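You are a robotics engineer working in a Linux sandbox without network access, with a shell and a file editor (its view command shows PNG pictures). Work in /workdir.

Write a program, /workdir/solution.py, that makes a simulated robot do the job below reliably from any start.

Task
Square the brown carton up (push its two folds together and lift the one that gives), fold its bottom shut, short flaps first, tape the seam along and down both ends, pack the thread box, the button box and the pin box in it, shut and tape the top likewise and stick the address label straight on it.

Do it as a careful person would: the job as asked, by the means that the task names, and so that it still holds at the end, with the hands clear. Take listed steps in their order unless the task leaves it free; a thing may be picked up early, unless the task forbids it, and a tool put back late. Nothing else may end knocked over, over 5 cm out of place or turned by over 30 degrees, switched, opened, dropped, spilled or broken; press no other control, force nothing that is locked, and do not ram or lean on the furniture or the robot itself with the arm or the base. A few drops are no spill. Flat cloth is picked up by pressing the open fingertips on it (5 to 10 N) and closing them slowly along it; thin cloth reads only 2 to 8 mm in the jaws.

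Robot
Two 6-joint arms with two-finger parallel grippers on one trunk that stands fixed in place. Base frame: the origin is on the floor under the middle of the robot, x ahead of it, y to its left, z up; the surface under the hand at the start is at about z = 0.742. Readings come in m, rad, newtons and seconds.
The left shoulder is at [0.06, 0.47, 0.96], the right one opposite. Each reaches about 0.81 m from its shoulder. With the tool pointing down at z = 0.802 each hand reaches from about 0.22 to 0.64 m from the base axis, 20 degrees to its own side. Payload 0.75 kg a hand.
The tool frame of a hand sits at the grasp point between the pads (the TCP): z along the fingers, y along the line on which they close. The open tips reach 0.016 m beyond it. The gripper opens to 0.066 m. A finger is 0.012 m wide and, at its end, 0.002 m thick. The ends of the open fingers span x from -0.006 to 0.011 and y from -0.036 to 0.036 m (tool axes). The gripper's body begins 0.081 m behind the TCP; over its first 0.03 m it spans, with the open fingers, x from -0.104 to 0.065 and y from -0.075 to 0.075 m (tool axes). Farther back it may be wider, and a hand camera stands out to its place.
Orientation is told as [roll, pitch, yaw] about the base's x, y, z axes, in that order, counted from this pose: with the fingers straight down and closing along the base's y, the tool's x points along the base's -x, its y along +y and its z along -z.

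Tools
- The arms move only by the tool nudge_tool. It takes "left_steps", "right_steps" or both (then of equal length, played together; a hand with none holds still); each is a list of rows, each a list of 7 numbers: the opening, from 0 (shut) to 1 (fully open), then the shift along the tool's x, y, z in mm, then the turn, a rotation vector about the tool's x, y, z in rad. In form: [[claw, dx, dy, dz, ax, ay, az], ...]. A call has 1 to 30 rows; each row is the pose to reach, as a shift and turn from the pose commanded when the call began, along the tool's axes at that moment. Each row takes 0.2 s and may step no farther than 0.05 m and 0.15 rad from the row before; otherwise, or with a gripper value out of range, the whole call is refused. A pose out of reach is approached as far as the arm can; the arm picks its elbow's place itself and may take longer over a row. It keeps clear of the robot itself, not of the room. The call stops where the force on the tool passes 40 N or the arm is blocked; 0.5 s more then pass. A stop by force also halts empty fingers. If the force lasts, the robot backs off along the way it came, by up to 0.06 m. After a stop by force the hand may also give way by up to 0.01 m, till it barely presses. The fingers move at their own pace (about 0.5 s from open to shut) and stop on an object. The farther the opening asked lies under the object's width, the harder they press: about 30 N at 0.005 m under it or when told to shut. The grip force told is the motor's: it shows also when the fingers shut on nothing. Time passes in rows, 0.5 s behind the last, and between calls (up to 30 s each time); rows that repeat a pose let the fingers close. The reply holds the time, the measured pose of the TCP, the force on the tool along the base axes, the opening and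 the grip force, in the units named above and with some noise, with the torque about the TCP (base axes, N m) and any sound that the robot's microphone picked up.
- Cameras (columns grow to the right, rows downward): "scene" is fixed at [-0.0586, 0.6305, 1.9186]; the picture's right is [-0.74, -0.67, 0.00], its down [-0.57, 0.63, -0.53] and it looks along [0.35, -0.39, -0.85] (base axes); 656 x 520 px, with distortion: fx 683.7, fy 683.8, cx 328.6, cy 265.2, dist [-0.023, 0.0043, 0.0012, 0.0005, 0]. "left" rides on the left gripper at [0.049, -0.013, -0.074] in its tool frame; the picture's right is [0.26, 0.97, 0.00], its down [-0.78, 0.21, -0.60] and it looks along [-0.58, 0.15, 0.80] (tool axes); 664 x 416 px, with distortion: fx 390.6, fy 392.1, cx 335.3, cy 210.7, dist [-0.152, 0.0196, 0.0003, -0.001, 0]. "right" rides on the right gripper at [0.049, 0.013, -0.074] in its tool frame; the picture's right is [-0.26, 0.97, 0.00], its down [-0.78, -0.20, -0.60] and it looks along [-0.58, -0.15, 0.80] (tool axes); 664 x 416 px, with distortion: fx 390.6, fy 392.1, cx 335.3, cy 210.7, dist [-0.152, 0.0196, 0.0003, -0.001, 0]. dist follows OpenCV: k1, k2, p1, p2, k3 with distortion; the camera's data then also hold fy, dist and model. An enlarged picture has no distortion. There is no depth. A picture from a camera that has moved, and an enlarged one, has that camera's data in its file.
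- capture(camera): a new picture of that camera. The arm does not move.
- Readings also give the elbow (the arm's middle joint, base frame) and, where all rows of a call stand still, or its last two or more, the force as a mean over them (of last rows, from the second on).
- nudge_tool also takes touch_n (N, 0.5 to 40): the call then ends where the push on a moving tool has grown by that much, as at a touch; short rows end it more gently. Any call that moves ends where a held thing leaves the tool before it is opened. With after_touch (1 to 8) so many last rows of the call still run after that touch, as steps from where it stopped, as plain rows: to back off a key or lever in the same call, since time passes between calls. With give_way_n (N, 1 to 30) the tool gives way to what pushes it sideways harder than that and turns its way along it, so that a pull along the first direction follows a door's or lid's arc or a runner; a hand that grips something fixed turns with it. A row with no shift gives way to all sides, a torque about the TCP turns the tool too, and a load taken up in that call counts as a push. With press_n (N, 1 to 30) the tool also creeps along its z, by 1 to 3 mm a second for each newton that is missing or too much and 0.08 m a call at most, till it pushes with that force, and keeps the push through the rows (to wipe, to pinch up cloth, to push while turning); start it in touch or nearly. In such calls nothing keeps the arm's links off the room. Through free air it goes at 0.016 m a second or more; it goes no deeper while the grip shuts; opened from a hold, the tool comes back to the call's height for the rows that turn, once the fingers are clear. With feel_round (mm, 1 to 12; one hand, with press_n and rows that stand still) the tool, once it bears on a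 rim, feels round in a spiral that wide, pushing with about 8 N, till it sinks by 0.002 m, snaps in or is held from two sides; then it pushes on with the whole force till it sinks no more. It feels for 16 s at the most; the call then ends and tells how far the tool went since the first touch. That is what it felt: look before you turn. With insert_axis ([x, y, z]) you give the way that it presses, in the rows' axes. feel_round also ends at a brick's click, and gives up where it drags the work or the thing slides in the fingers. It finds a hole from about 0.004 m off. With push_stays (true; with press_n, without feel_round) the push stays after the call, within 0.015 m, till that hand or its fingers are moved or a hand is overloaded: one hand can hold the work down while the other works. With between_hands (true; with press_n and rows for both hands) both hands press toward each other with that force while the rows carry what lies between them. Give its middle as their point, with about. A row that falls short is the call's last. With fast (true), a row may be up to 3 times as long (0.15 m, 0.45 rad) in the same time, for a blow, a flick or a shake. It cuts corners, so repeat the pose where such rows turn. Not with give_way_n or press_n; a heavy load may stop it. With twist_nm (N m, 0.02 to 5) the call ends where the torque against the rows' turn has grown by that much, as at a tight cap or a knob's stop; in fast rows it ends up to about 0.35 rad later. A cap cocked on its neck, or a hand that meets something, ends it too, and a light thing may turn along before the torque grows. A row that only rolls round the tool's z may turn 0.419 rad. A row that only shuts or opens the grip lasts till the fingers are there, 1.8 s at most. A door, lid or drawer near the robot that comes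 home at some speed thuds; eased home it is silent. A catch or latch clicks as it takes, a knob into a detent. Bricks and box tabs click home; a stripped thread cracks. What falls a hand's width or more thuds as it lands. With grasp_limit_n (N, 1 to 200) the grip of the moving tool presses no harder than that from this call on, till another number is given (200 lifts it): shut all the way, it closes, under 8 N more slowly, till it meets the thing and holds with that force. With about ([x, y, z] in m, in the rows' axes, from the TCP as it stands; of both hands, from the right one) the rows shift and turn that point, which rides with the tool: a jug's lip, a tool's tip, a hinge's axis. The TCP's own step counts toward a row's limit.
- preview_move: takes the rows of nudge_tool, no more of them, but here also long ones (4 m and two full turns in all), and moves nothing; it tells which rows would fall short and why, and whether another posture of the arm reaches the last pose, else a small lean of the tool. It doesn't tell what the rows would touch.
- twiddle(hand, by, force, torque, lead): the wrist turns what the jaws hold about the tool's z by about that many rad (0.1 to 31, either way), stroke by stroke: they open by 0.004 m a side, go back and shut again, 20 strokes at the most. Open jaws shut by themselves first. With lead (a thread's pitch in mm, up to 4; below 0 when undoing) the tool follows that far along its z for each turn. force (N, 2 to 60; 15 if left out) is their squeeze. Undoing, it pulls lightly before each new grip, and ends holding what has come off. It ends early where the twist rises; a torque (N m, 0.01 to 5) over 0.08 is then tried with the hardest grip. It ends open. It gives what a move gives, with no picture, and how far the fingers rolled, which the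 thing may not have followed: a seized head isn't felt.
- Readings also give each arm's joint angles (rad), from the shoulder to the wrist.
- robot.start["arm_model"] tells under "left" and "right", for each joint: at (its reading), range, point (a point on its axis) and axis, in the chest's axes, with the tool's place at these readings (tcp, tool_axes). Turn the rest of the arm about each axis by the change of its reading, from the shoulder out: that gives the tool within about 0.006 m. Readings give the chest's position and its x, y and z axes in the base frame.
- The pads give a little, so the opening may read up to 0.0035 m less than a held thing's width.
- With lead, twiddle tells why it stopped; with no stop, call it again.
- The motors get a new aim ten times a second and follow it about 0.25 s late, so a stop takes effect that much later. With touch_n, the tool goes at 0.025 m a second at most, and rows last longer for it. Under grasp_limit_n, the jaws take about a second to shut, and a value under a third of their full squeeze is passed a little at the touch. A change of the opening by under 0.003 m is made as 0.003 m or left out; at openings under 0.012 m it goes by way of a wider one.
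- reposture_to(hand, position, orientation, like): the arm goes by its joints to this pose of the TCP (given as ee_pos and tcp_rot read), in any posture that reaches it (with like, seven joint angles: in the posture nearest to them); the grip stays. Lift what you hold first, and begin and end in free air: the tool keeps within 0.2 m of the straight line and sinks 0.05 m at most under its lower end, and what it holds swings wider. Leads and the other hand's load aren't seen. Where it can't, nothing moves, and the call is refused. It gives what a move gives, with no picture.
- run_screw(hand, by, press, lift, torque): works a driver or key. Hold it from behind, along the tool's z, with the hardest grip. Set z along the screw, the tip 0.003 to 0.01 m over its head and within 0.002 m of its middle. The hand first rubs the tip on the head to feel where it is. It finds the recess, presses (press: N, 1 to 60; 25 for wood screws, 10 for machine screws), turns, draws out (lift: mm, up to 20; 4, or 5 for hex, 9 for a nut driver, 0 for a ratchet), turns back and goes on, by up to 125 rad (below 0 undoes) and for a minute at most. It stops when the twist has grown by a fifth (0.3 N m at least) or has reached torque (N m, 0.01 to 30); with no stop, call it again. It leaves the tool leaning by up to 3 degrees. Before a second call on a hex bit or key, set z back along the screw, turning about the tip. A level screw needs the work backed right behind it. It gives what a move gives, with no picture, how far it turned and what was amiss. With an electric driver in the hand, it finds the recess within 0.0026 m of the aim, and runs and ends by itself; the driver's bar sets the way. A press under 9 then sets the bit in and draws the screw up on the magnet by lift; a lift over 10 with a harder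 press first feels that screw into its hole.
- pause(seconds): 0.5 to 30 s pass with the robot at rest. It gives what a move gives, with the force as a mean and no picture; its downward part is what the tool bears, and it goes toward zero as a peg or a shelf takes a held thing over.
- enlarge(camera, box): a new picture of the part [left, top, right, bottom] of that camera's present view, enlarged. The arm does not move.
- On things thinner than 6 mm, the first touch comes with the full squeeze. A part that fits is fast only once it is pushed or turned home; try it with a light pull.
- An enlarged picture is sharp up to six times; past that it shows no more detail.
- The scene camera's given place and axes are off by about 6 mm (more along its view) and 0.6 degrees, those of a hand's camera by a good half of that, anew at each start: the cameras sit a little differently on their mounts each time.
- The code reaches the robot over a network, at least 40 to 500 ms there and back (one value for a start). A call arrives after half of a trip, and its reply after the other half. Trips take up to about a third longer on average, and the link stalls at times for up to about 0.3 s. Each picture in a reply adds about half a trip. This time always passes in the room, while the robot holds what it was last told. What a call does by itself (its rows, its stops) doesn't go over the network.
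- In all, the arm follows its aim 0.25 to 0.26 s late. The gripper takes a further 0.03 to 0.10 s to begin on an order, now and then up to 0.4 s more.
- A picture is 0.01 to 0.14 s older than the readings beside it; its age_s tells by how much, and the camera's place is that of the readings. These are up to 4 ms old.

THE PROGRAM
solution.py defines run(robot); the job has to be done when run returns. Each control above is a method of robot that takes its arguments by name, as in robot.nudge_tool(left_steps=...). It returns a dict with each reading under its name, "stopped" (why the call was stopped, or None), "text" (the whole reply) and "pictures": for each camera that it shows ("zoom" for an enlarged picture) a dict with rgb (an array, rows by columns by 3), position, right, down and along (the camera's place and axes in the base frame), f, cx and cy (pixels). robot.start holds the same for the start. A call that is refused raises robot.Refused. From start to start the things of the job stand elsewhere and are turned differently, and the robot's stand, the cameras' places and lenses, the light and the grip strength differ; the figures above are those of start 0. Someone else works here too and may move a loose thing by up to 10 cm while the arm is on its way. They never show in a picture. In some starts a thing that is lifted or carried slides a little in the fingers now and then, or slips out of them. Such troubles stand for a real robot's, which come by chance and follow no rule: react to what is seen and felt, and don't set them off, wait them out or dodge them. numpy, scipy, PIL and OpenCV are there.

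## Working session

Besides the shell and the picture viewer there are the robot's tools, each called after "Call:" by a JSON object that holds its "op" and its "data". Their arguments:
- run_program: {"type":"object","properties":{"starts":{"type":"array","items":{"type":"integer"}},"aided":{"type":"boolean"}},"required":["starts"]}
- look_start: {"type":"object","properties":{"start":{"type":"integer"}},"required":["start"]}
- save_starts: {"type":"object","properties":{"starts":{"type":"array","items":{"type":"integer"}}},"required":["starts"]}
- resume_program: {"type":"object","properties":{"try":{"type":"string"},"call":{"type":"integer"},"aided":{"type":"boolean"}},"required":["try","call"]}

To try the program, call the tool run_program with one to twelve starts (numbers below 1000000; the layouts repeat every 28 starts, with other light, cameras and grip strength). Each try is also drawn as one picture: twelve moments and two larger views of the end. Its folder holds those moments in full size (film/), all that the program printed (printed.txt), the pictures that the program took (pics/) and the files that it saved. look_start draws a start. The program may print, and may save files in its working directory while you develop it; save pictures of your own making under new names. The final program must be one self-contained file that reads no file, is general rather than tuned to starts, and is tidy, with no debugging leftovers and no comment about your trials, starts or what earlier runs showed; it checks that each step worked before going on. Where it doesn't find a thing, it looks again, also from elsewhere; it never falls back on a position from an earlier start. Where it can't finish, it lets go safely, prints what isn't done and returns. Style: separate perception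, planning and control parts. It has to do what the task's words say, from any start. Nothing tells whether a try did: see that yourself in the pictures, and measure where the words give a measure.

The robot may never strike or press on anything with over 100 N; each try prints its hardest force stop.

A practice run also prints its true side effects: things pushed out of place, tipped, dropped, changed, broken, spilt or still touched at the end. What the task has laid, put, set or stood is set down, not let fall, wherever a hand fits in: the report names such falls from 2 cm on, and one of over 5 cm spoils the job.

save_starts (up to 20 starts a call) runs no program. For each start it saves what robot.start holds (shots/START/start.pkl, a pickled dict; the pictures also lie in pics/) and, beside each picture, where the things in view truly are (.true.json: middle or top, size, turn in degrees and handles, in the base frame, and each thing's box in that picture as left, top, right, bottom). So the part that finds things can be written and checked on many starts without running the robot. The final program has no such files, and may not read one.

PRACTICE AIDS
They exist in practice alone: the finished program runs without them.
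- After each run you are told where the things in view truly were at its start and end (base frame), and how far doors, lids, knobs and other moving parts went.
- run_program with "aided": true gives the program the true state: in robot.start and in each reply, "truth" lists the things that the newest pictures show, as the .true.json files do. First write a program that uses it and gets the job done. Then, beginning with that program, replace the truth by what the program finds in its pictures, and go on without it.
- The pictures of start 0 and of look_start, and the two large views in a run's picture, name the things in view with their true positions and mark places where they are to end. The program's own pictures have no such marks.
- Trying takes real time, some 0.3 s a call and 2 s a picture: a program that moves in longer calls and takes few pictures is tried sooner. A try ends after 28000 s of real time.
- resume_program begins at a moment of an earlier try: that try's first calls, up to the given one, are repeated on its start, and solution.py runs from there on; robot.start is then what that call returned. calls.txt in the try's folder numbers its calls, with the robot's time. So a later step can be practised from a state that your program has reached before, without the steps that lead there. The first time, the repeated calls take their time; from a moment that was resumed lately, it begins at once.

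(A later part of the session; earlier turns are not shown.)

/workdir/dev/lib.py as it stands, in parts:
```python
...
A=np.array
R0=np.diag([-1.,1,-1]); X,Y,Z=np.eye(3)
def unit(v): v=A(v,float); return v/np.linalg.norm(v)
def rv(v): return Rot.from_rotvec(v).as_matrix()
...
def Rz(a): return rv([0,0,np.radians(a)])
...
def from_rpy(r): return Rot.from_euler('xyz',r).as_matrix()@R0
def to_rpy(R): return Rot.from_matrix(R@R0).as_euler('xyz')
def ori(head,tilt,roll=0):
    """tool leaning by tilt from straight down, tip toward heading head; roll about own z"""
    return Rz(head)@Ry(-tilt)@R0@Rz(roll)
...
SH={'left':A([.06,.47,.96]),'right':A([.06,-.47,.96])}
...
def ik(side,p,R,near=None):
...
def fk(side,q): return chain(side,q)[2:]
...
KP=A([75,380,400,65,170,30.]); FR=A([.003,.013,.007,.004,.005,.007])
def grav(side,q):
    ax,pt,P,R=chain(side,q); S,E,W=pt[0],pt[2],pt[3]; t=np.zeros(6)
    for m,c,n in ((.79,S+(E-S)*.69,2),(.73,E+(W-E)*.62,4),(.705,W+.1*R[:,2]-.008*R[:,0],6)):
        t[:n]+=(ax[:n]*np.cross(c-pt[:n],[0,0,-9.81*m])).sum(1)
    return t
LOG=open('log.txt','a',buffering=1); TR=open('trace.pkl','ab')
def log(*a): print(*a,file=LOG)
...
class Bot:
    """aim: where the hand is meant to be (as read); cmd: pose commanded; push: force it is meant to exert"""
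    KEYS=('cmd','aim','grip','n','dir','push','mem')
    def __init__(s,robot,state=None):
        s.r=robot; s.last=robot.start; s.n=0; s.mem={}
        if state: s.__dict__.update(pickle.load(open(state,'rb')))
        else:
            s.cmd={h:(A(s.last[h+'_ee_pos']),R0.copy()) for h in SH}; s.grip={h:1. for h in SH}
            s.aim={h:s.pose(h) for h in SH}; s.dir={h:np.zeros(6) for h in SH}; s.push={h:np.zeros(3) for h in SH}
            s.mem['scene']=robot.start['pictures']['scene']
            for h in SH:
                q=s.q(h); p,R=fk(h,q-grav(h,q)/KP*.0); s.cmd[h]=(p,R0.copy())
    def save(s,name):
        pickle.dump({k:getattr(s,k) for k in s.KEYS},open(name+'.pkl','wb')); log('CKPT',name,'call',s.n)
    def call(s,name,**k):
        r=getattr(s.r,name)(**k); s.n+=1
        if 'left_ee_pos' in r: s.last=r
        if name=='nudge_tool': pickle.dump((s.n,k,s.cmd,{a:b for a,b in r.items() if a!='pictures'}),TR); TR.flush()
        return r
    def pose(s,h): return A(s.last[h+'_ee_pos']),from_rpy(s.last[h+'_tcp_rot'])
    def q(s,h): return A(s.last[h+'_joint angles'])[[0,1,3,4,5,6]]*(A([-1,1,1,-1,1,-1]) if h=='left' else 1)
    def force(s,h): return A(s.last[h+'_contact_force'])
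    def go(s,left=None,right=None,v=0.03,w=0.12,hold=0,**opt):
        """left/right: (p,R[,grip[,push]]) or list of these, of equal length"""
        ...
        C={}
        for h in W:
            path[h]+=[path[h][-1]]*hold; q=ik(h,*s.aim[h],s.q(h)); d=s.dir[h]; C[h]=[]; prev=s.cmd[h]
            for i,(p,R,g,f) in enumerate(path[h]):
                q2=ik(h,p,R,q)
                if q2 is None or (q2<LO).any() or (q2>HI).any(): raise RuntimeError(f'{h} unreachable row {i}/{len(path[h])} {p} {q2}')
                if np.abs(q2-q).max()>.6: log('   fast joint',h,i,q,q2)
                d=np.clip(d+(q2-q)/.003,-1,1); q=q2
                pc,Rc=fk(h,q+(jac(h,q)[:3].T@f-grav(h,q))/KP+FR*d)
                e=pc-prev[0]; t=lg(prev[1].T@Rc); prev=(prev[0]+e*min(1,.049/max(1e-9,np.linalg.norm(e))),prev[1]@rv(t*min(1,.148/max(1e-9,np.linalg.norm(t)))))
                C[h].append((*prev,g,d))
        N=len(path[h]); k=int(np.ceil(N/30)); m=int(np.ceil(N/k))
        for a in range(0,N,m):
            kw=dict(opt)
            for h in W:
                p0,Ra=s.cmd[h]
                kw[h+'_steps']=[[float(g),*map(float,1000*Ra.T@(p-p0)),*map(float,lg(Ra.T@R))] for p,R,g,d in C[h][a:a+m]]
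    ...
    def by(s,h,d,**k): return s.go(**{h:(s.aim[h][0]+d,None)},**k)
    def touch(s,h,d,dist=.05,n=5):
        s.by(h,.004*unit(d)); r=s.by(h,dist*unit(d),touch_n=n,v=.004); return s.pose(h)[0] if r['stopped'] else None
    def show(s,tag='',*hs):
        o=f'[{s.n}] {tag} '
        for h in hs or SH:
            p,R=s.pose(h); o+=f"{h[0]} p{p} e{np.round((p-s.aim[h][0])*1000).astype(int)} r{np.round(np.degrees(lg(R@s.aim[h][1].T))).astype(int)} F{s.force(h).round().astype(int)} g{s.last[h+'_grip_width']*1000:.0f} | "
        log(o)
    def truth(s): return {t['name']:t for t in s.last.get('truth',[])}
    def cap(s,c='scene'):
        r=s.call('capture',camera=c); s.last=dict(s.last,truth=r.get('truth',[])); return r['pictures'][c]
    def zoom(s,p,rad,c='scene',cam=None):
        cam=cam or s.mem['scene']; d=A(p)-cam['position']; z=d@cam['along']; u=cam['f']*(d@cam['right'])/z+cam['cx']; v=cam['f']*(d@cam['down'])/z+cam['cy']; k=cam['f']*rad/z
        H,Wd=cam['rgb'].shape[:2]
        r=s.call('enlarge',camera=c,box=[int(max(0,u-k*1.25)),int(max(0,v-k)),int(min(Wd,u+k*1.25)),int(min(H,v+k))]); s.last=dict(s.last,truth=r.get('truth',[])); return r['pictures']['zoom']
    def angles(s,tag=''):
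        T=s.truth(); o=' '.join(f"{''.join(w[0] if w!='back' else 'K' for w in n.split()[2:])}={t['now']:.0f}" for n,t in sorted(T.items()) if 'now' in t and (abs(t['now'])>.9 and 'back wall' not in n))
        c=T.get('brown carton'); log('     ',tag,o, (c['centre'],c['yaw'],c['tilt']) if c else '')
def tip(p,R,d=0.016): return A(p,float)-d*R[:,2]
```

```bash
cd /workdir; python3 - <<'E'
s=open('dev/lib.py').read()
a=s.index("            for h in SH:\n                q=s.q(h); p,R=fk(h,q-grav")
b=s.index("    def save(s,name):")
s=s[:a]+"""            s.bias={h:np.zeros(6) for h in SH}
            for h in SH: s.sync(h,s.pose(h)[0]+.02*Z,R0)
    def sync(s,h,p,R,**k):
        s.call('reposture_to',hand=h,position=[float(x) for x in p],orientation=[float(x) for x in to_rpy(R)],**k)
        s.cmd[h]=(A(p,float),R.copy()); s.aim[h]=s.pose(h); s.push[h]=np.zeros(3); s.bias[h]=np.zeros(6)
        q=s.q(h); s.dir[h]=np.clip((ik(h,p,R,q)-q+grav(h,q)/KP)/FR,-1,1)
    def settle(s,*hs,tol=.001,n=3):
        for i in range(n):
            W={}
            for h in hs:
                p,R=s.pose(h)
                if np.linalg.norm(p-s.aim[h][0])>tol:
                    q=s.q(h); e=ik(h,*s.aim[h],q)-q; e[np.abs(e)<.001]=0
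                    d=np.where(e!=0,np.sign(e),s.dir[h]); s.bias[h]=s.bias[h]+e*np.where(d*s.dir[h]>0,1,.5); s.dir[h]=d; W[h]=s.aim[h]
            if not W: break
            s.go(**W)
"""+s[b:]
s=s.replace("KEYS=('cmd','aim','grip','n','dir','push','mem')","KEYS=('cmd','aim','grip','n','dir','push','mem','bias')")
s=s.replace("-grav(h,q))/KP+FR*d)","-grav(h,q))/KP+FR*d+s.bias[h])")
a=s.index("    def touch(s,h,d"); b=s.index("    def show(")
s=s[:a]+'''    def feel(s,h,d,dist=.03,step=.003):
        """steps along d till the hand stays behind; returns where it stopped"""
        d=unit(d); s.by(h,step*d); lag0=(s.aim[h][0]-s.pose(h)[0])@d
        for i in range(int(dist/step)):
            s.by(h,step*d); lag=(s.aim[h][0]-s.pose(h)[0])@d
            log('      feel',h,s.pose(h)[0],round(lag*1000,1),s.force(h).round(1))
            if lag-lag0>step*.9: return s.pose(h)[0]
'''+s[b:]
open('dev/lib.py','w').write(s)
E
cat > solution.py <<'E'
import sys; sys.path.insert(0,'/workdir/dev')
from lib import *
def carton(b):
    b.cap(); c=b.truth()['brown carton']; C=A(c['centre']); C[2]=.742; return C,Rz(c['yaw'])[:,0],c['yaw']
def run(robot):
    b=Bot(robot); b.show('start'); C,u,yaw=carton(b)
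    R=ori(-90,15); P=C+.03*u
    b.go(left=(P+.06*Z,R,1),right=([.4,-.25,1.],R0)); b.show('above'); b.by('left',-.02*Z); b.show('lower'); p=b.feel('left',-Z); b.show('touch')
    b.go(left=[(p,R,1,-5*Z),(p+[0,.05,0],R)],v=.01); b.show('dragged'); b.angles(); b.go(left=[(None,None,1,0*Z),(p+[0,.05,.05],R)],v=.01); b.show('up')
    C,u,yaw=carton(b); b.angles()
    R={'left':ori(yaw,21),'right':ori(yaw+180,21)}
    P={'left':tip(C-.114*u,R['left']),'right':tip(C+.26*u,R['right'])}
    b.go(**{h:(P[h]+.06*Z,R[h],.8) for h in SH}); b.show('high'); b.go(**{h:(P[h]+.022*Z,R[h]) for h in SH}); b.show('above')
    b.settle(*SH); b.show('settled')
    for h in SH:
        P[h][2]=b.feel(h,-Z)[2]+.001; b.go(**{h:(P[h],R[h])}); b.show('hover',h)
    b.mem['P']=P; b.mem['R']=R; b.mem['u']=u; b.mem['C']=C
    b.cap('left'); b.cap('right'); b.zoom(C-.1*u,.06); b.zoom(C+.24*u,.06); b.save('hover')
E
```

```text
(no output)
```

Call:
{"op": "run_program", "data": {"starts": [15], "aided": true}}

```text
start 15: the program ran to its end; ended at 36 s after 41 calls; force stops 0; side effects: none; picture: runs/014_start15/film.png
truly, at the start (base frame, m): brown carton middle [0.463, 0.07, 0.744], turned -90.0 degrees; thread box middle [0.415, 0.301, 0.757], turned -29.0 degrees; brown carton inside top [0.421, 0.07, 0.815], turned -90.0 degrees; button box middle [0.637, 0.262, 0.756], turned -46.0 degrees; pin box middle [0.379, 0.451, 0.753], turned -121.0 degrees; address label middle [0.354, -0.325, 0.815], turned -98.0 degrees; brown carton back bottom flap middle [0.378, -0.07, 0.753], turned to 0.0 degrees (shut 90.0, open 0.0); brown carton left bottom flap middle [0.383, 0.1, 0.75], turned to 0.0 degrees (shut 90.0, open 0.0); brown carton front bottom flap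 middle [0.379, 0.07, 0.744], turned to 0.0 degrees (shut 90.0, open 0.0); brown carton back wall middle [0.462, -0.07, 0.753], turned to 178.0 degrees (shut 90.0, open 0.0); brown carton left wall middle [0.463, 0.1, 0.75], turned to 2.0 degrees (shut 90.0, open 0.0); brown carton left top flap middle [0.543, 0.099, 0.75], turned to 0.0 degrees (shut 90.0, open 0.0); brown carton back top flap middle [0.546, -0.071, 0.753], turned to 0.0 degrees (shut 90.0, open 0.0); brown carton front top flap middle [0.547, 0.069, 0.744], turned to 0.0 degrees (shut 90.0, open 0.0); label feeder middle [0.386, -0.329, 0.777], turned -98.0 degrees
truly, at the end (base frame, m): brown carton middle [0.461, 0.112, 0.744], turned -93.0 degrees; thread box middle [0.415, 0.301, 0.757], turned -29.0 degrees; brown carton inside top [0.419, 0.115, 0.815], turned -93.0 degrees; button box middle [0.637, 0.262, 0.756], turned -46.0 degrees; pin box middle [0.379, 0.451, 0.753], turned -121.0 degrees; address label middle [0.354, -0.325, 0.815], turned -98.0 degrees; brown carton left wall middle [0.463, 0.142, 0.75], turned to 2.0 degrees (shut 90.0, open 0.0); brown carton right wall middle [0.451, -0.058, 0.746], turned to 2.0 degrees (shut 90.0, open 0.0); brown carton left bottom flap middle [0.383, 0.147, 0.75], turned to 0.0 degrees (shut 90.0, open 0.0); brown carton left top flap middle [0.543, 0.137, 0.75], turned to 0.0 degrees (shut 90.0, open 0.0); brown carton back wall middle [0.452, -0.027, 0.753], turned to 178.0 degrees (shut 90.0, open 0.0); brown carton right bottom flap middle [0.371, -0.053, 0.746], turned to -0.0 degrees (shut 90.0, open 0.0); brown carton front bottom flap middle [0.377, 0.117, 0.744], turned to 0.0 degrees (shut 90.0, open 0.0); brown carton back top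 flap middle [0.536, -0.032, 0.753], turned to 0.0 degrees (shut 90.0, open 0.0); brown carton front top flap middle [0.545, 0.107, 0.744], turned to 0.0 degrees (shut 90.0, open 0.0); brown carton back bottom flap middle [0.369, -0.022, 0.753], turned to 0.0 degrees (shut 90.0, open 0.0)
truly, parts that move: brown carton back bottom flap turns from 90 (shut) to 0 (open) degrees: 0 at the start, 0 to 0 on the way, 0 at the end; brown carton left bottom flap turns from 90 (shut) to 0 (open) degrees: 0 at the start, 0 to 0 on the way, 0 at the end; brown carton front bottom flap turns from 90 (shut) to 0 (open) degrees: 0 at the start, 0 to 0 on the way, 0 at the end; brown carton back wall turns from 90 (shut) to 0 (open) degrees: 178 at the start, 178 to 178 on the way, 178 at the end; brown carton left wall turns from 90 (shut) to 0 (open) degrees: 2 at the start, 2 to 2 on the way, 2 at the end; brown carton left top flap turns from 90 (shut) to 0 (open) degrees: 0 at the start, 0 to 0 on the way, 0 at the end; brown carton back top flap turns from 90 (shut) to 0 (open) degrees: 0 at the start, 0 to 0 on the way, 0 at the end; brown carton front top flap turns from 90 (shut) to 0 (open) degrees: 0 at the start, 0 to 0 on the way, 0 at the end
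```

```bash
cd /workdir; dev/L; dev/V 2 1 . 4
```

```text
/workdir/runs/014_start15
[2] start l p[0.3438 0.2363 1.0071] e[0 0 0] r[0 0 0] F[-1  2 -5] g66 | r p[ 0.3469 -0.0567  1.0417] e[0 0 0] r[0 0 0] F[-10 -14  -7] g66 | 
[4] above l p[0.4615 0.0393 0.8038] e[-2 -1  2] r[0 0 0] F[-12  12   1] g66 | r p[ 0.4024 -0.2511  1.0014] e[ 2 -1  1] r[0 0 0] F[10  7  2] g66 | 
[5] lower l p[0.4631 0.0371 0.7845] e[ 0 -3  2] r[0 0 0] F[ 1 -2  4] g66 | r p[ 0.4022 -0.2511  1.0014] e[ 2 -1  1] r[0 0 0] F[11  7  2] g66 | 
      feel left [0.4632 0.0369 0.7781] 2.1 [ 2.5 -2.4  4. ]
      feel left [0.4627 0.0372 0.7748] 1.8 [ 1.8 -1.4  4.1]
      feel left [0.4624 0.0373 0.774 ] 4.0 [-1.4  0.7  7.3]
[9] touch l p[0.4624 0.0373 0.774 ] e[-1 -3  4] r[0 0 0] F[-1  1  7] g66 | r p[ 0.402  -0.2513  1.0016] e[ 2 -1  2] r[0 0 0] F[10  6  2] g66 | 
[10] dragged l p[0.4589 0.0829 0.7737] e[-4 -4  0] r[0 0 0] F[ 11 -11  -1] g66 | r p[ 0.4019 -0.2514  1.0017] e[ 2 -1  2] r[0 0 0] F[9 5 2] g66 | 
       lw=2 ([0.461, 0.112, 0.744], -93.0, 0)
[11] up l p[0.4618 0.0887 0.8232] e[-1  1 -1] r[0 0 0] F[ 0 -1 -7] g66 | r p[ 0.4019 -0.2514  1.0017] e[ 2 -1  2] r[0 0 0] F[6 5 2] g66 | 
       lw=2 ([0.461, 0.112, 0.744], -93.0, 0)
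[13] high l p[0.4692 0.2306 0.8161] e[ 2 -1 -1] r[0 0 0] F[12 -6 -5] g53 | r p[ 0.4469 -0.1537  0.8169] e[0 0 0] r[0 0 0] F[-8 -4  3] g53 | 
[14] above l p[0.4683 0.23   0.7797] e[ 1 -2  1] r[0 0 0] F[ 2 -1  4] g53 | r p[ 0.4465 -0.1531  0.7771] e[-1  0 -2] r[0 0 0] F[1 1 4] g53 | 
[17] settled l p[0.4669 0.232  0.7793] e[0 0 0] r[0 0 0] F[ 9 -4 -5] g53 | r p[ 0.4473 -0.1523  0.7811] e[0 1 2] r[ 0  0 -1] F[-5 -2  2] g53 | 
      feel left [0.4662 0.2322 0.7736] 0.7 [ 2.5 -0.9  3.2]
      feel left [0.4661 0.2324 0.7716] 1.7 [ 2.  -1.   4.1]
      feel left [0.4647 0.233  0.7663] -0.6 [-4.   1.5  4.2]
      feel left [0.4641 0.2338 0.762 ] -1.9 [-6.1  1.9  3.9]
      feel left [0.4647 0.2335 0.7602] -0.7 [-5.8  2.9  5.6]
      feel left [0.465  0.2337 0.7601] 2.2 [-8.1  4.4 10.1]
      feel left [0.4653 0.2338 0.7602] 5.3 [-13.8   8.1  17.7]
[26] hover l p[0.4647 0.2344 0.7601] e[-3  3 -1] r[0 1 0] F[ 0  0 -3] g53 | 
      feel right [ 0.4496 -0.1528  0.7773] 4.4 [-5.6 -3.7  4.5]
      feel right [ 0.4498 -0.1528  0.7745] 4.6 [-4.5 -3.6  4.3]
      feel right [ 0.4501 -0.1524  0.7722] 5.3 [-4.2 -2.1  3.8]
      feel right [ 0.4495 -0.1523  0.7686] 4.7 [-3.5 -1.4  3.2]
      feel right [ 0.4496 -0.1523  0.766 ] 5.1 [-5.5 -3.3  4.3]
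      feel right [ 0.45   -0.152   0.7627] 4.8 [-4.4 -2.6  3.9]
      feel right [ 0.4496 -0.1525  0.759 ] 4.1 [-5.8 -3.2  3.5]
      feel right [ 0.4501 -0.1523  0.7587] 6.8 [-4.5 -4.   9.7]
      feel right [ 0.4505 -0.1523  0.7586] 9.7 [-9.  -7.8 13.9]
[37] hover r p[ 0.4485 -0.1544  0.7606] e[ 1 -1  1] r[0 1 0] F[ 4  2 -7] g53 | 
CKPT hover call 41
```

View /workdir/view/a.png

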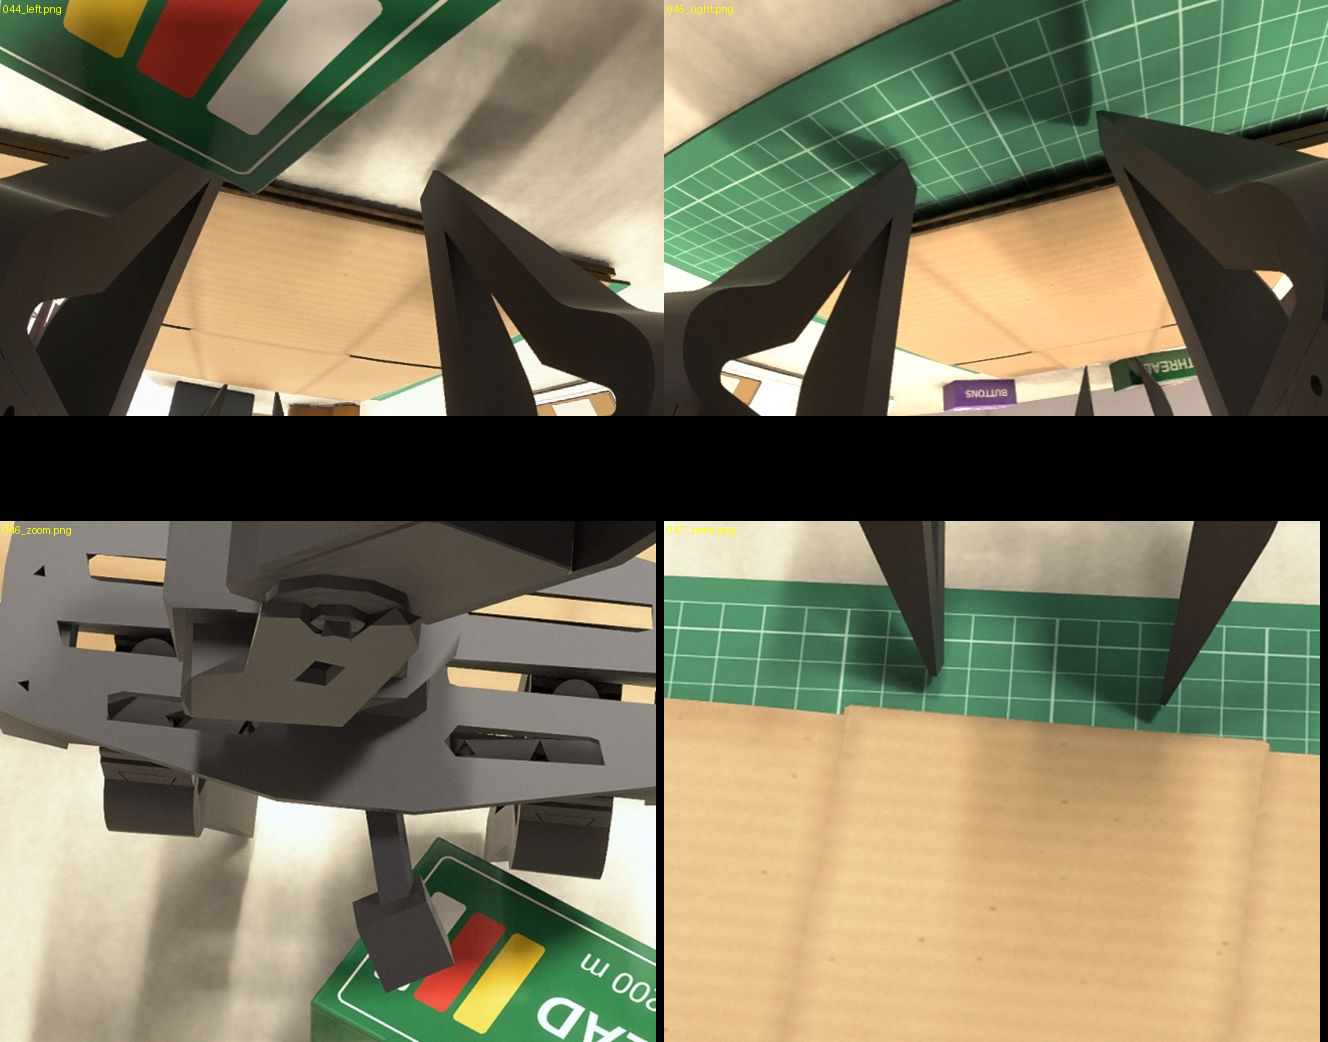

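```bash
cd /workdir; cat > solution.py <<'E'
import sys; sys.path.insert(0,'/workdir/dev')
from lib import *
def run(robot):
    b=Bot(robot,'/workdir/runs/014_start15/hover.pkl'); P,R,u,C=(b.mem[k] for k in 'PRuC'); sg={'left':1,'right':-1}
    P['left']=P['left']+.004*u+.002*Z; P['right']=P['right']-.008*u+.001*Z
    b.go(**{h:(P[h],R[h]) for h in SH},v=.004); b.show('near'); b.angles()
    for F,z in ((5,0),(10,0),(16,0),(16,.01),(24,.01),(24,.025),(28,.04)):
        b.go(**{h:(P[h]+(z*Z if h=='right' else 0),R[h],None,sg[h]*F*u) for h in SH},v=.006)
        b.show(f'F{F} z{z}'); b.angles()
        if F in (16,28): b.cap('left'); b.cap('right')
        if b.truth()['brown carton left wall']['now']>6: b.zoom(C+.07*u,.25); return
E
```

```text
(no output)
```

Call:
{"op": "resume_program", "data": {"try": "014_start15", "call": 41, "aided": true}}

```text
start 15: the program ran to its end; ended at 45 s after 14 calls; force stops 0; side effects: none; picture: runs/015_start15/film.png
truly, at the start (base frame, m): brown carton middle [0.463, 0.07, 0.744], turned -90.0 degrees; thread box middle [0.415, 0.301, 0.757], turned -29.0 degrees; brown carton inside top [0.421, 0.07, 0.815], turned -90.0 degrees; button box middle [0.637, 0.262, 0.756], turned -46.0 degrees; pin box middle [0.379, 0.451, 0.753], turned -121.0 degrees; address label middle [0.354, -0.325, 0.815], turned -98.0 degrees; brown carton back bottom flap middle [0.378, -0.07, 0.753], turned to 0.0 degrees (shut 90.0, open 0.0); brown carton left bottom flap middle [0.383, 0.1, 0.75], turned to 0.0 degrees (shut 90.0, open 0.0); brown carton front bottom flap middle [0.379, 0.07, 0.744], turned to 0.0 degrees (shut 90.0, open 0.0); brown carton back wall middle [0.462, -0.07, 0.753], turned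 to 178.0 degrees (shut 90.0, open 0.0); brown carton left wall middle [0.463, 0.1, 0.75], turned to 2.0 degrees (shut 90.0, open 0.0); brown carton left top flap middle [0.543, 0.099, 0.75], turned to 0.0 degrees (shut 90.0, open 0.0); brown carton back top flap middle [0.546, -0.071, 0.753], turned to 0.0 degrees (shut 90.0, open 0.0); brown carton front top flap middle [0.547, 0.069, 0.744], turned to 0.0 degrees (shut 90.0, open 0.0); label feeder middle [0.386, -0.329, 0.777], turned -98.0 degrees
truly, at the end (base frame, m): brown carton middle [0.461, 0.132, 0.744], turned -95.0 degrees; thread box middle [0.415, 0.301, 0.757], turned -29.0 degrees; brown carton inside top [0.419, 0.136, 0.815], turned -95.0 degrees; button box middle [0.637, 0.262, 0.756], turned -46.0 degrees; pin box middle [0.379, 0.451, 0.753], turned -121.0 degrees; address label middle [0.354, -0.325, 0.815], turned -98.0 degrees; brown carton left wall middle [0.464, 0.162, 0.75], turned to 2.0 degrees (shut 90.0, open 0.0); brown carton left bottom flap middle [0.384, 0.169, 0.75], turned to 0.0 degrees (shut 90.0, open 0.0); brown carton front bottom flap middle [0.378, 0.14, 0.744], turned to 0.1 degrees (shut 90.0, open 0.0); brown carton right wall middle [0.446, -0.037, 0.746], turned to 2.0 degrees (shut 90.0, open 0.0); brown carton back wall middle [0.449, -0.007, 0.753], turned to 178.0 degrees (shut 90.0, open 0.0); brown carton back bottom flap middle [0.366, 0.0, 0.753], turned to 0.0 degrees (shut 90.0, open 0.0); brown carton left top flap middle [0.543, 0.155, 0.75], turned to 0.0 degrees (shut 90.0, open 0.0); brown carton front top flap middle [0.545, 0.125, 0.744], turned to 0.0 degrees (shut 90.0, open 0.0); brown carton right top flap middle [0.526, -0.044, 0.746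], turned to -0.0 degrees (shut 90.0, open 0.0); brown carton back top flap middle [0.533, -0.014, 0.753], turned to 0.0 degrees (shut 90.0, open 0.0)
truly, parts that move: brown carton back bottom flap turns from 90 (shut) to 0 (open) degrees: 0 at the start, 0 to 0 on the way, 0 at the end; brown carton left bottom flap turns from 90 (shut) to 0 (open) degrees: 0 at the start, 0 to 0 on the way, 0 at the end; brown carton front bottom flap turns from 90 (shut) to 0 (open) degrees: 0 at the start, 0 to 0.1 on the way, 0.1 at the end; brown carton back wall turns from 90 (shut) to 0 (open) degrees: 178 at the start, 178 to 178 on the way, 178 at the end; brown carton left wall turns from 90 (shut) to 0 (open) degrees: 2 at the start, 2 to 2 on the way, 2 at the end; brown carton left top flap turns from 90 (shut) to 0 (open) degrees: 0 at the start, 0 to 0 on the way, 0 at the end; brown carton back top flap turns from 90 (shut) to 0 (open) degrees: 0 at the start, 0 to 0 on the way, 0 at the end; brown carton front top flap turns from 90 (shut) to 0 (open) degrees: 0 at the start, 0 to 0 on the way, 0 at the end
```

```bash
cd /workdir; dev/L; dev/V 2 1 . 6
```

```text
/workdir/runs/015_start15
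[42] near l p[0.4678 0.2275 0.7653] e[1 0 2] r[0 0 0] F[-2  1 -5] g53 | r p[ 0.4485 -0.1458  0.763 ] e[1 0 2] r[0 0 0] F[-7 -6  4] g53 | 
       lw=2 ([0.461, 0.112, 0.744], -93.0, 0)
[43] F5 z0 l p[0.4639 0.2195 0.7663] e[-3 -8  3] r[ 0  0 -1] F[ 1  2 -4] g53 | r p[ 0.4425 -0.1377  0.763 ] e[-5  8  2] r[0 0 1] F[-7 -6  3] g53 | 
       lw=2 ([0.461, 0.114, 0.744], -94.0, 0)
[44] F10 z0 l p[0.4625 0.2144 0.7686] e[ -5 -13   5] r[ 0  0 -1] F[-2  5 -3] g53 | r p[ 0.4426 -0.1362  0.7639] e[-5  9  3] r[0 0 1] F[-3 -9  4] g53 | 
       lw=2 ([0.462, 0.115, 0.744], -93.0, 0)
[45] F16 z0 l p[0.4489 0.189  0.7716] e[-18 -39   8] r[-1  0 -3] F[-2  2 -3] g53 | r p[ 0.4281 -0.1144  0.7667] e[-19  31   6] r[1 1 2] F[-2 -5  2] g53 | 
       lw=2 ([0.461, 0.132, 0.744], -95.0, 0)
[48] F16 z0.01 l p[0.4476 0.1866 0.772 ] e[-19 -41   9] r[-1  0 -4] F[-1  1 -4] g53 | r p[ 0.4232 -0.1065  0.7803] e[-24  39  10] r[2 0 3] F[ 1  2 -6] g53 | 
       lw=2 rw=2 ([0.461, 0.132, 0.744], -95.0, 0)
[51] F24 z0.01 l p[0.4343 0.168  0.7731] e[-33 -60  10] r[-2  0 -6] F[ 1  0 -4] g53 | r p[ 0.4089 -0.0921  0.7823] e[-39  53  12] r[2 0 5] F[ 2  1 -7] g53 | 
       lw=2 rw=2 ([0.461, 0.132, 0.744], -95.0, 0)
[52] F24 z0.025 l p[0.4345 0.1679 0.7734] e[-33 -60  10] r[-2  0 -6] F[ 2 -1 -4] g53 | r p[ 0.4087 -0.0904  0.7963] e[-39  55  11] r[2 0 5] F[ 0  1 -6] g53 | 
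       lw=2 rw=2 ([0.461, 0.132, 0.744], -95.0, 0)
[53] F28 z0.04 l p[0.428  0.1588 0.7738] e[-39 -69  11] r[-2  0 -7] F[-1  1 -3] g53 | r p[ 0.4034 -0.0839  0.814 ] e[-44  61  13] r[3 0 5] F[ 5  5 -6] g53 | 
       lw=2 rw=2 ([0.461, 0.132, 0.744], -95.0, 0)
```

View /workdir/view/a.png

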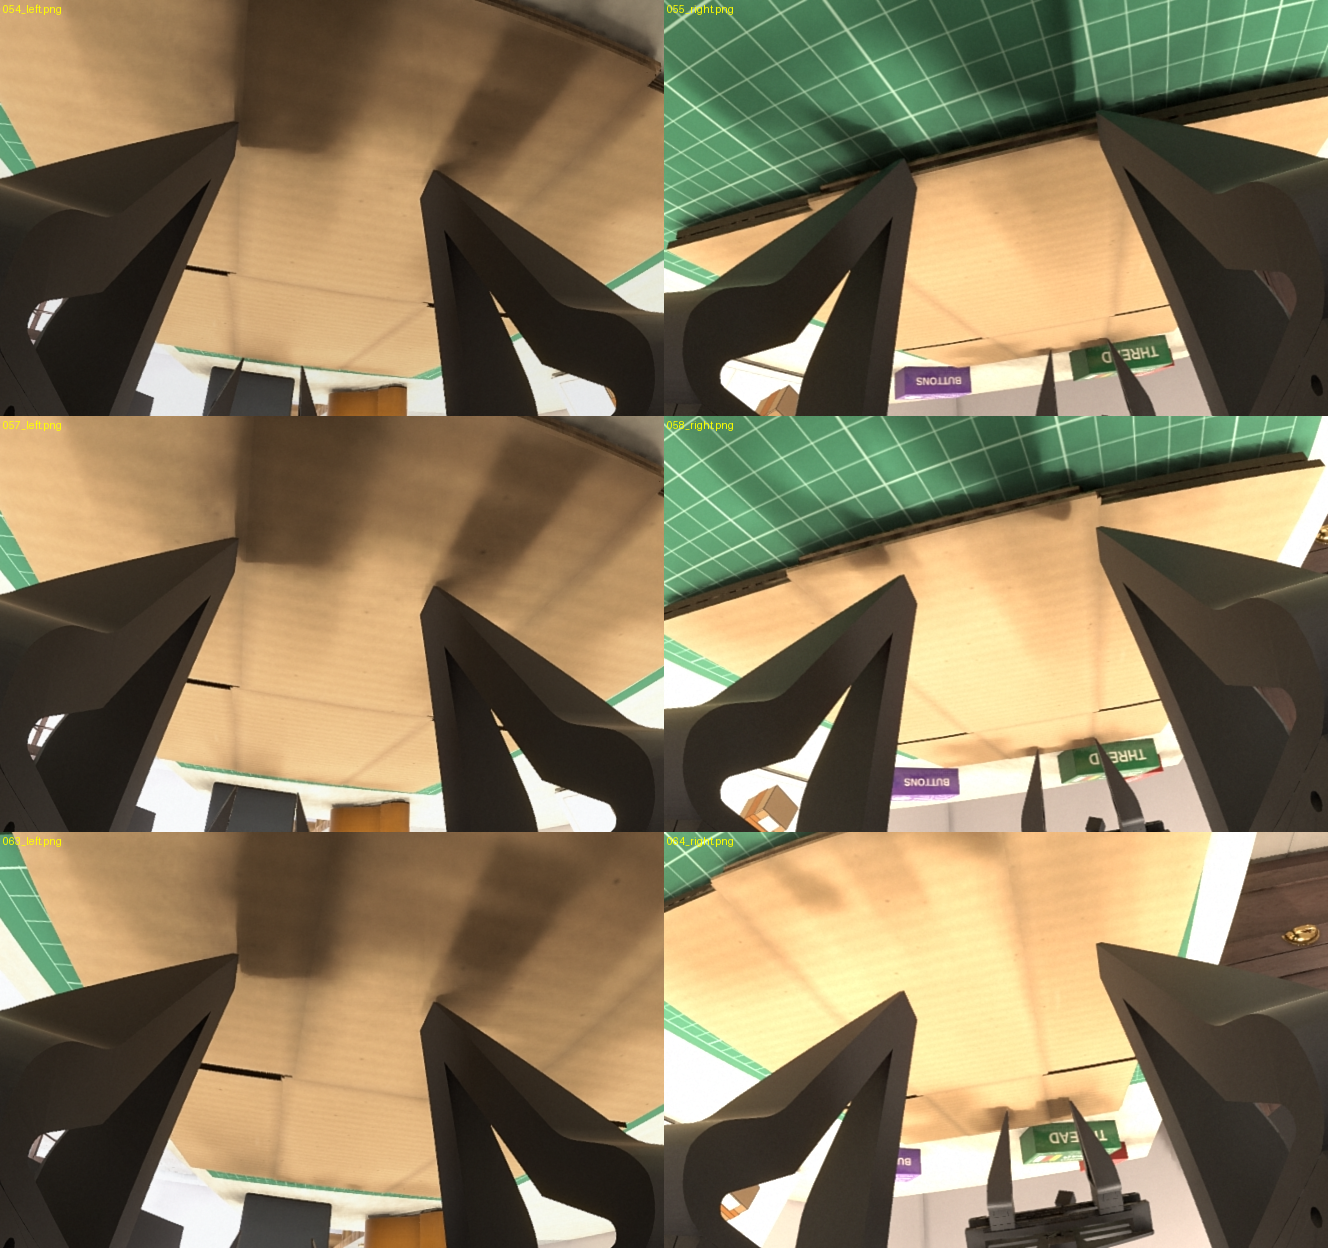

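```bash
cd /workdir; cat > solution.py <<'E'
import sys; sys.path.insert(0,'/workdir/dev')
from lib import *
def carton(b):
    b.cap(); c=b.truth()['brown carton']; C=A(c['centre']); C[2]=.742; return C,Rz(c['yaw'])[:,0],c['yaw']
def run(robot):
    b=Bot(robot); C,u,yaw=carton(b); sg={'left':1,'right':-1}
    R={'left':ori(yaw,24,90),'right':ori(yaw+180,20,-90)}
    P={'left':tip(C-.112*u,R['left']),'right':tip(C+.252*u,R['right'])}
    b.go(**{h:(P[h]+.07*Z,R[h],0) for h in SH}); b.show('high'); b.go(**{h:(P[h]+.016*Z,R[h]) for h in SH}); b.show('above')
    b.settle(*SH); b.show('settled')
    for h in SH:
        P[h][2]=b.feel(h,-Z)[2]; b.go(**{h:(P[h],R[h])}); b.show('hover',h)
    b.mem['P']=P; b.mem['R']=R; b.mem['u']=u; b.mem['C']=C
    b.cap('left'); b.cap('right'); b.zoom(C-.1*u,.06); b.zoom(C+.24*u,.06); b.save('hover')
E
```

```text
(no output)
```

Call:
{"op": "run_program", "data": {"starts": [15], "aided": true}}

```text
start 15: the program crashed; ended at 2 s after 3 calls; force stops 0; side effects: none; picture: runs/016_start15/film.png
truly, at the start (base frame, m): brown carton middle [0.463, 0.07, 0.744], turned -90.0 degrees; thread box middle [0.415, 0.301, 0.757], turned -29.0 degrees; brown carton inside top [0.421, 0.07, 0.815], turned -90.0 degrees; button box middle [0.637, 0.262, 0.756], turned -46.0 degrees; pin box middle [0.379, 0.451, 0.753], turned -121.0 degrees; address label middle [0.354, -0.325, 0.815], turned -98.0 degrees; brown carton back bottom flap middle [0.378, -0.07, 0.753], turned to 0.0 degrees (shut 90.0, open 0.0); brown carton left bottom flap middle [0.383, 0.1, 0.75], turned to 0.0 degrees (shut 90.0, open 0.0); brown carton front bottom flap middle [0.379, 0.07, 0.744], turned to 0.0 degrees (shut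 90.0, open 0.0); brown carton back wall middle [0.462, -0.07, 0.753], turned to 178.0 degrees (shut 90.0, open 0.0); brown carton left wall middle [0.463, 0.1, 0.75], turned to 2.0 degrees (shut 90.0, open 0.0); brown carton left top flap middle [0.543, 0.099, 0.75], turned to 0.0 degrees (shut 90.0, open 0.0); brown carton back top flap middle [0.546, -0.071, 0.753], turned to 0.0 degrees (shut 90.0, open 0.0); brown carton front top flap middle [0.547, 0.069, 0.744], turned to 0.0 degrees (shut 90.0, open 0.0); label feeder middle [0.386, -0.329, 0.777], turned -98.0 degrees
truly, at the end (base frame, m): brown carton middle [0.463, 0.07, 0.744], turned -90.0 degrees; thread box middle [0.415, 0.301, 0.757], turned -29.0 degrees; brown carton inside top [0.421, 0.07, 0.815], turned -90.0 degrees; button box middle [0.637, 0.262, 0.756], turned -46.0 degrees; pin box middle [0.379, 0.451, 0.753], turned -121.0 degrees; address label middle [0.354, -0.325, 0.815], turned -98.0 degrees; brown carton left bottom flap middle [0.383, 0.1, 0.75], turned to 0.0 degrees (shut 90.0, open 0.0); brown carton back bottom flap middle [0.378, -0.07, 0.753], turned to 0.0 degrees (shut 90.0, open 0.0); brown carton front bottom flap middle [0.379, 0.07, 0.744], turned to 0.0 degrees (shut 90.0, open 0.0); brown carton left wall middle [0.463, 0.1, 0.75], turned to 2.0 degrees (shut 90.0, open 0.0); brown carton back wall middle [0.462, -0.07, 0.753], turned to 178.0 degrees (shut 90.0, open 0.0); brown carton left top flap middle [0.543, 0.099, 0.75], turned to 0.0 degrees (shut 90.0, open 0.0); brown carton back top flap middle [0.546, -0.071, 0.753], turned to 0.0 degrees (shut 90.0, open 0.0); brown carton front top flap middle [0.547, 0.069, 0.744], turned to 0.0 degrees (shut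 90.0, open 0.0); label feeder middle [0.386, -0.329, 0.777], turned -98.0 degrees
truly, parts that move: brown carton back bottom flap turns from 90 (shut) to 0 (open) degrees: 0 at the start, 0 to 0 on the way, 0 at the end; brown carton left bottom flap turns from 90 (shut) to 0 (open) degrees: 0 at the start, 0 to 0 on the way, 0 at the end; brown carton front bottom flap turns from 90 (shut) to 0 (open) degrees: 0 at the start, 0 to 0 on the way, 0 at the end; brown carton back wall turns from 90 (shut) to 0 (open) degrees: 178 at the start, 178 to 178 on the way, 178 at the end; brown carton left wall turns from 90 (shut) to 0 (open) degrees: 2 at the start, 2 to 2 on the way, 2 at the end; brown carton left top flap turns from 90 (shut) to 0 (open) degrees: 0 at the start, 0 to 0 on the way, 0 at the end; brown carton back top flap turns from 90 (shut) to 0 (open) degrees: 0 at the start, 0 to 0 on the way, 0 at the end; brown carton front top flap turns from 90 (shut) to 0 (open) degrees: 0 at the start, 0 to 0 on the way, 0 at the end
Traceback (most recent call last):
  File "solution.py", line 9, in run
    b.go(**{h:(P[h]+.07*Z,R[h],0) for h in SH}); b.show('high'); b.go(**{h:(P[h]+.016*Z,R[h]) for h in SH}); b.show('above')
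    ~~~~^^^^^^^^^^^^^^^^^^^^^^^^^^^^^^^^^^^^^^^
  File "/workdir/dev/lib.py", line 103, in go
    if q2 is None or (q2<LO).any() or (q2>HI).any(): raise RuntimeError(f'{h} unreachable row {i}/{len(path[h])} {p} {q2}')
                                                     ^^^^^^^^^^^^^^^^^^^^^^^^^^^^^^^^^^^^^^^^^^^^^^^^^^^^^^^^^^^^^^^^^^^^^^
RuntimeError: left unreachable row 24/27 [0.4542 0.192  0.84  ] [-0.4539  0.5216  1.6424 -0.5126  0.9024 -3.0509]
```

```bash
cd /workdir; dev/L; dev/V 2 .7 . 4
```

```text
/workdir/runs/016_start15
```

View /workdir/view/a.png

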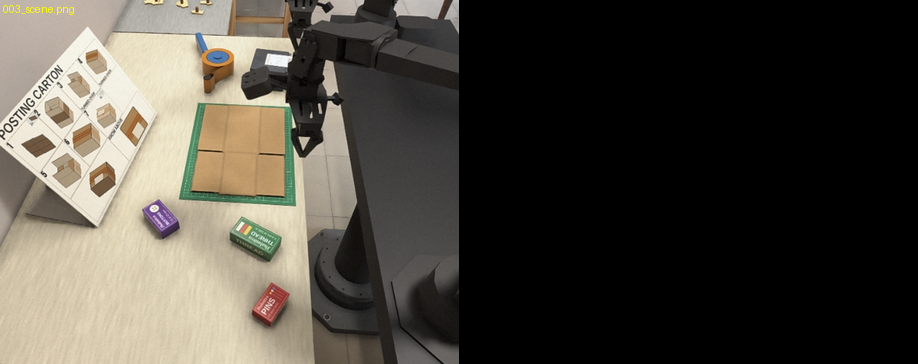

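```bash
cd /workdir; cat > dev/fake.py <<'E'
"""dry run: python3 dev/fake.py START  (no physics but the table)"""
import sys,os,pickle,json,runpy
os.makedirs('/tmp/fake',exist_ok=True); os.chdir('/tmp/fake')
for f in ('log.txt','trace.pkl'):
    if os.path.exists(f): os.remove(f)
sys.path.insert(0,'/workdir/dev')
from lib import *
import lib
class Robot:
    class Refused(Exception): pass
    def __init__(s,n):
        s.start=pickle.load(open(f'/workdir/shots/{n}/start.pkl','rb')); s.T=json.load(open(f'/workdir/shots/{n}/pics/000_scene.true.json'))['things']
        s.start['truth']=s.T; s.r=dict(s.start); s.cmd={h:(A(s.r[h+'_ee_pos']),R0) for h in SH}
        s.q={h:ik(h,*s.cmd[h]) for h in SH}
    def _set(s,h,p,R,g=None):
        q=ik(h,p,R,s.q[h])
        if q is None: return
        s.q[h]=q; p,R=fk(h,q+grav(h,q)/KP); p[2]=max(p[2],.742-.016*R[2,2]); q=ik(h,p,R,q)
        if q is None: return
        s.r[h+'_ee_pos']=list(p); s.r[h+'_tcp_rot']=list(to_rpy(R)); s.r[h+'_joint angles']=list(np.insert(q*(A([-1,1,1,-1,1,-1]) if h=='left' else 1),2,0))
        if g is not None: s.r[h+'_grip_width']=.066*g
    def _out(s): return dict(s.r,text='',stopped=None,pictures={})
    def nudge_tool(s,left_steps=None,right_steps=None,**k):
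        for h,rows in (('left',left_steps),('right',right_steps)):
            if rows:
                p,R=s.cmd[h]
                for w in rows: s.cmd[h]=(p+R@A(w[1:4])/1000,R@rv(w[4:])); s._set(h,*s.cmd[h],w[0])
        return s._out()
    def reposture_to(s,hand,position,orientation,**k):
        s.cmd[hand]=(A(position),from_rpy(orientation)); s.q[hand]=ik(hand,*s.cmd[hand]); s._set(hand,*s.cmd[hand]); return s._out()
    def pause(s,**k): return s._out()
    def capture(s,camera): return dict(s._out(),pictures=s.start['pictures'])
    def enlarge(s,camera,box): return dict(s._out(),pictures={'zoom':s.start['pictures'][camera]})
runpy.run_path('/workdir/solution.py')['run'](Robot(int(sys.argv[1]) if len(sys.argv)>1 else 15)); print('dry run ok')
E
python3 - <<'E'
s=open('/workdir/dev/lib.py').read()
s=s.replace("            log('      feel',h,s.pose(h)[0],round(lag*1000,1),s.force(h).round(1))\n            if lag-lag0>step*.9: return s.pose(h)[0]",
"            if lag-lag0>step*.9: log('      feel',h,s.pose(h)[0],round(lag*1000,1),s.force(h).round(1)); return s.pose(h)[0]\n            lag0=min(lag,lag0+.0005)")
open('/workdir/dev/lib.py','w').write(s)
E
cat > solution.py <<'E'
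import sys; sys.path.insert(0,'/workdir/dev')
from lib import *
def carton(b):
    b.cap(); c=b.truth()['brown carton']; C=A(c['centre']); C[2]=.742; return C,Rz(c['yaw'])[:,0],c['yaw']
def run(robot):
    b=Bot(robot); sg={'left':1,'right':-1}
    for tl,tr,dz in ((24,14,.001),(24,24,.005),(24,8,.001)):
        log('=====',tl,tr,dz)
        C,u,yaw=carton(b); b.angles()
        R={'left':ori(yaw,tl,-90),'right':ori(yaw+180,tr,90)}
        P={'left':tip(C-.110*u,R['left']),'right':tip(C+.252*u,R['right'])}
        b.go(**{h:(P[h]+.07*Z,R[h],0) for h in SH}); b.go(**{h:(P[h]+.016*Z,R[h]) for h in SH})
        b.settle(*SH); b.show('settled')
        for h in SH:
            P[h]=b.feel(h,-Z); b.go(**{h:(P[h]+(dz*Z if h=='right' else 0),R[h],0,(0 if h=='right' else -3)*Z)}); b.show('hover',h)
        P['right']=P['right']+dz*Z; b.settle('right',tol=.0007)
        for i in range(8):
            b.by('right',-.005*u); b.show('step')
            if (b.pose('right')[0]-b.aim['right'][0])@u>.007: break
        b.angles(); b.cap('right'); b.zoom(C+.24*u,.06)
        P['right']=b.pose('right')[0]
        for F,z in ((8,0),(14,0),(14,.008),(22,.008),(22,.02),(28,.03)):
            b.go(left=(P['left'],None,0,F*u-3*Z),right=(P['right']+z*Z,None,0,-F*u),v=.006)
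            b.show(f'F{F} z{z}'); b.angles()
            if b.truth()['brown carton left wall']['now']>6: b.zoom(C+.07*u,.25); b.save('open'); return
        b.cap('left'); b.cap('right')
        b.go(**{h:[(P[h],R[h],0,0*Z),(P[h]-sg[h]*.01*u+.003*Z,R[h]),(P[h]-sg[h]*.01*u+.08*Z,R[h])] for h in SH},v=.02)
E
python3 dev/fake.py
```

```text
dry run ok
```

Call:
{"op": "run_program", "data": {"starts": [15], "aided": true}}

```text
start 15: the program ran to its end; ended at 64 s after 80 calls; force stops 0; side effects: pc carton is still touched; pc carton right is still touched; pc carton back is still touched; pc carton left is still touched; picture: runs/017_start15/film.png
truly, at the start (base frame, m): brown carton middle [0.463, 0.07, 0.744], turned -90.0 degrees; thread box middle [0.415, 0.301, 0.757], turned -29.0 degrees; brown carton inside top [0.421, 0.07, 0.815], turned -90.0 degrees; button box middle [0.637, 0.262, 0.756], turned -46.0 degrees; pin box middle [0.379, 0.451, 0.753], turned -121.0 degrees; address label middle [0.354, -0.325, 0.815], turned -98.0 degrees; brown carton back bottom flap middle [0.378, -0.07, 0.753], turned to 0.0 degrees (shut 90.0, open 0.0); brown carton left bottom flap middle [0.383, 0.1, 0.75], turned to 0.0 degrees (shut 90.0, open 0.0); brown carton front bottom flap middle [0.379, 0.07, 0.744], turned to 0.0 degrees (shut 90.0, open 0.0); brown carton back wall middle [0.462, -0.07, 0.753], turned to 178.0 degrees (shut 90.0, open 0.0); brown carton left wall middle [0.463, 0.1, 0.75], turned to 2.0 degrees (shut 90.0, open 0.0); brown carton left top flap middle [0.543, 0.099, 0.75], turned to 0.0 degrees (shut 90.0, open 0.0); brown carton back top flap middle [0.546, -0.071, 0.753], turned to 0.0 degrees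 (shut 90.0, open 0.0); brown carton front top flap middle [0.547, 0.069, 0.744], turned to 0.0 degrees (shut 90.0, open 0.0); label feeder middle [0.386, -0.329, 0.777], turned -98.0 degrees
truly, at the end (base frame, m): brown carton middle [0.469, 0.09, 0.75], turned -90.0 degrees; thread box middle [0.415, 0.301, 0.757], turned -29.0 degrees; button box middle [0.637, 0.262, 0.756], turned -46.0 degrees; pin box middle [0.379, 0.451, 0.753], turned -121.0 degrees; address label middle [0.354, -0.325, 0.815], turned -98.0 degrees; brown carton left wall middle [0.469, 0.122, 0.761], turned to 7.2 degrees (shut 90.0, open 0.0); brown carton right wall middle [0.469, -0.078, 0.77], turned to 7.2 degrees (shut 90.0, open 0.0); brown carton left top flap middle [0.549, 0.122, 0.761], turned to 0.0 degrees (shut 90.0, open 0.0); brown carton back wall middle [0.469, -0.047, 0.781], turned to 172.8 degrees (shut 90.0, open 0.0); brown carton left bottom flap middle [0.389, 0.122, 0.761], turned to 0.0 degrees (shut 90.0, open 0.0); brown carton right bottom flap middle [0.389, -0.078, 0.77], turned to -0.1 degrees (shut 90.0, open 0.0); brown carton front top flap middle [0.553, 0.09, 0.75], turned to 0.0 degrees (shut 90.0, open 0.0); brown carton back bottom flap middle [0.385, -0.047, 0.781], turned to 0.1 degrees (shut 90.0, open 0.0); brown carton front bottom flap middle [0.385, 0.091, 0.75], turned to 0.1 degrees (shut 90.0, open 0.0); brown carton back top flap middle [0.553, -0.047, 0.781], turned to 0.1 degrees (shut 90.0, open 0.0); label feeder middle [0.386, -0.329, 0.777], turned -98.0 degrees
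truly, parts that move: brown carton back bottom flap turns from 90 (shut) to 0 (open) degrees: 0 at the start, 0 to 0.1 on the way, 0.1 at the end; brown carton left bottom flap turns from 90 (shut) to 0 (open) degrees: 0 at the start, 0 to 0 on the way, 0 at the end; brown carton front bottom flap turns from 90 (shut) to 0 (open) degrees: 0 at the start, 0 to 0.1 on the way, 0.1 at the end; brown carton back wall turns from 90 (shut) to 0 (open) degrees: 178 at the start, 172.8 to 178 on the way, 172.8 at the end; brown carton left wall turns from 90 (shut) to 0 (open) degrees: 2 at the start, 2 to 7.2 on the way, 7.2 at the end; brown carton left top flap turns from 90 (shut) to 0 (open) degrees: 0 at the start, 0 to 0 on the way, 0 at the end; brown carton back top flap turns from 90 (shut) to 0 (open) degrees: 0 at the start, 0 to 0.1 on the way, 0.1 at the end; brown carton front top flap turns from 90 (shut) to 0 (open) degrees: 0 at the start, 0 to 0 on the way, 0 at the end
```

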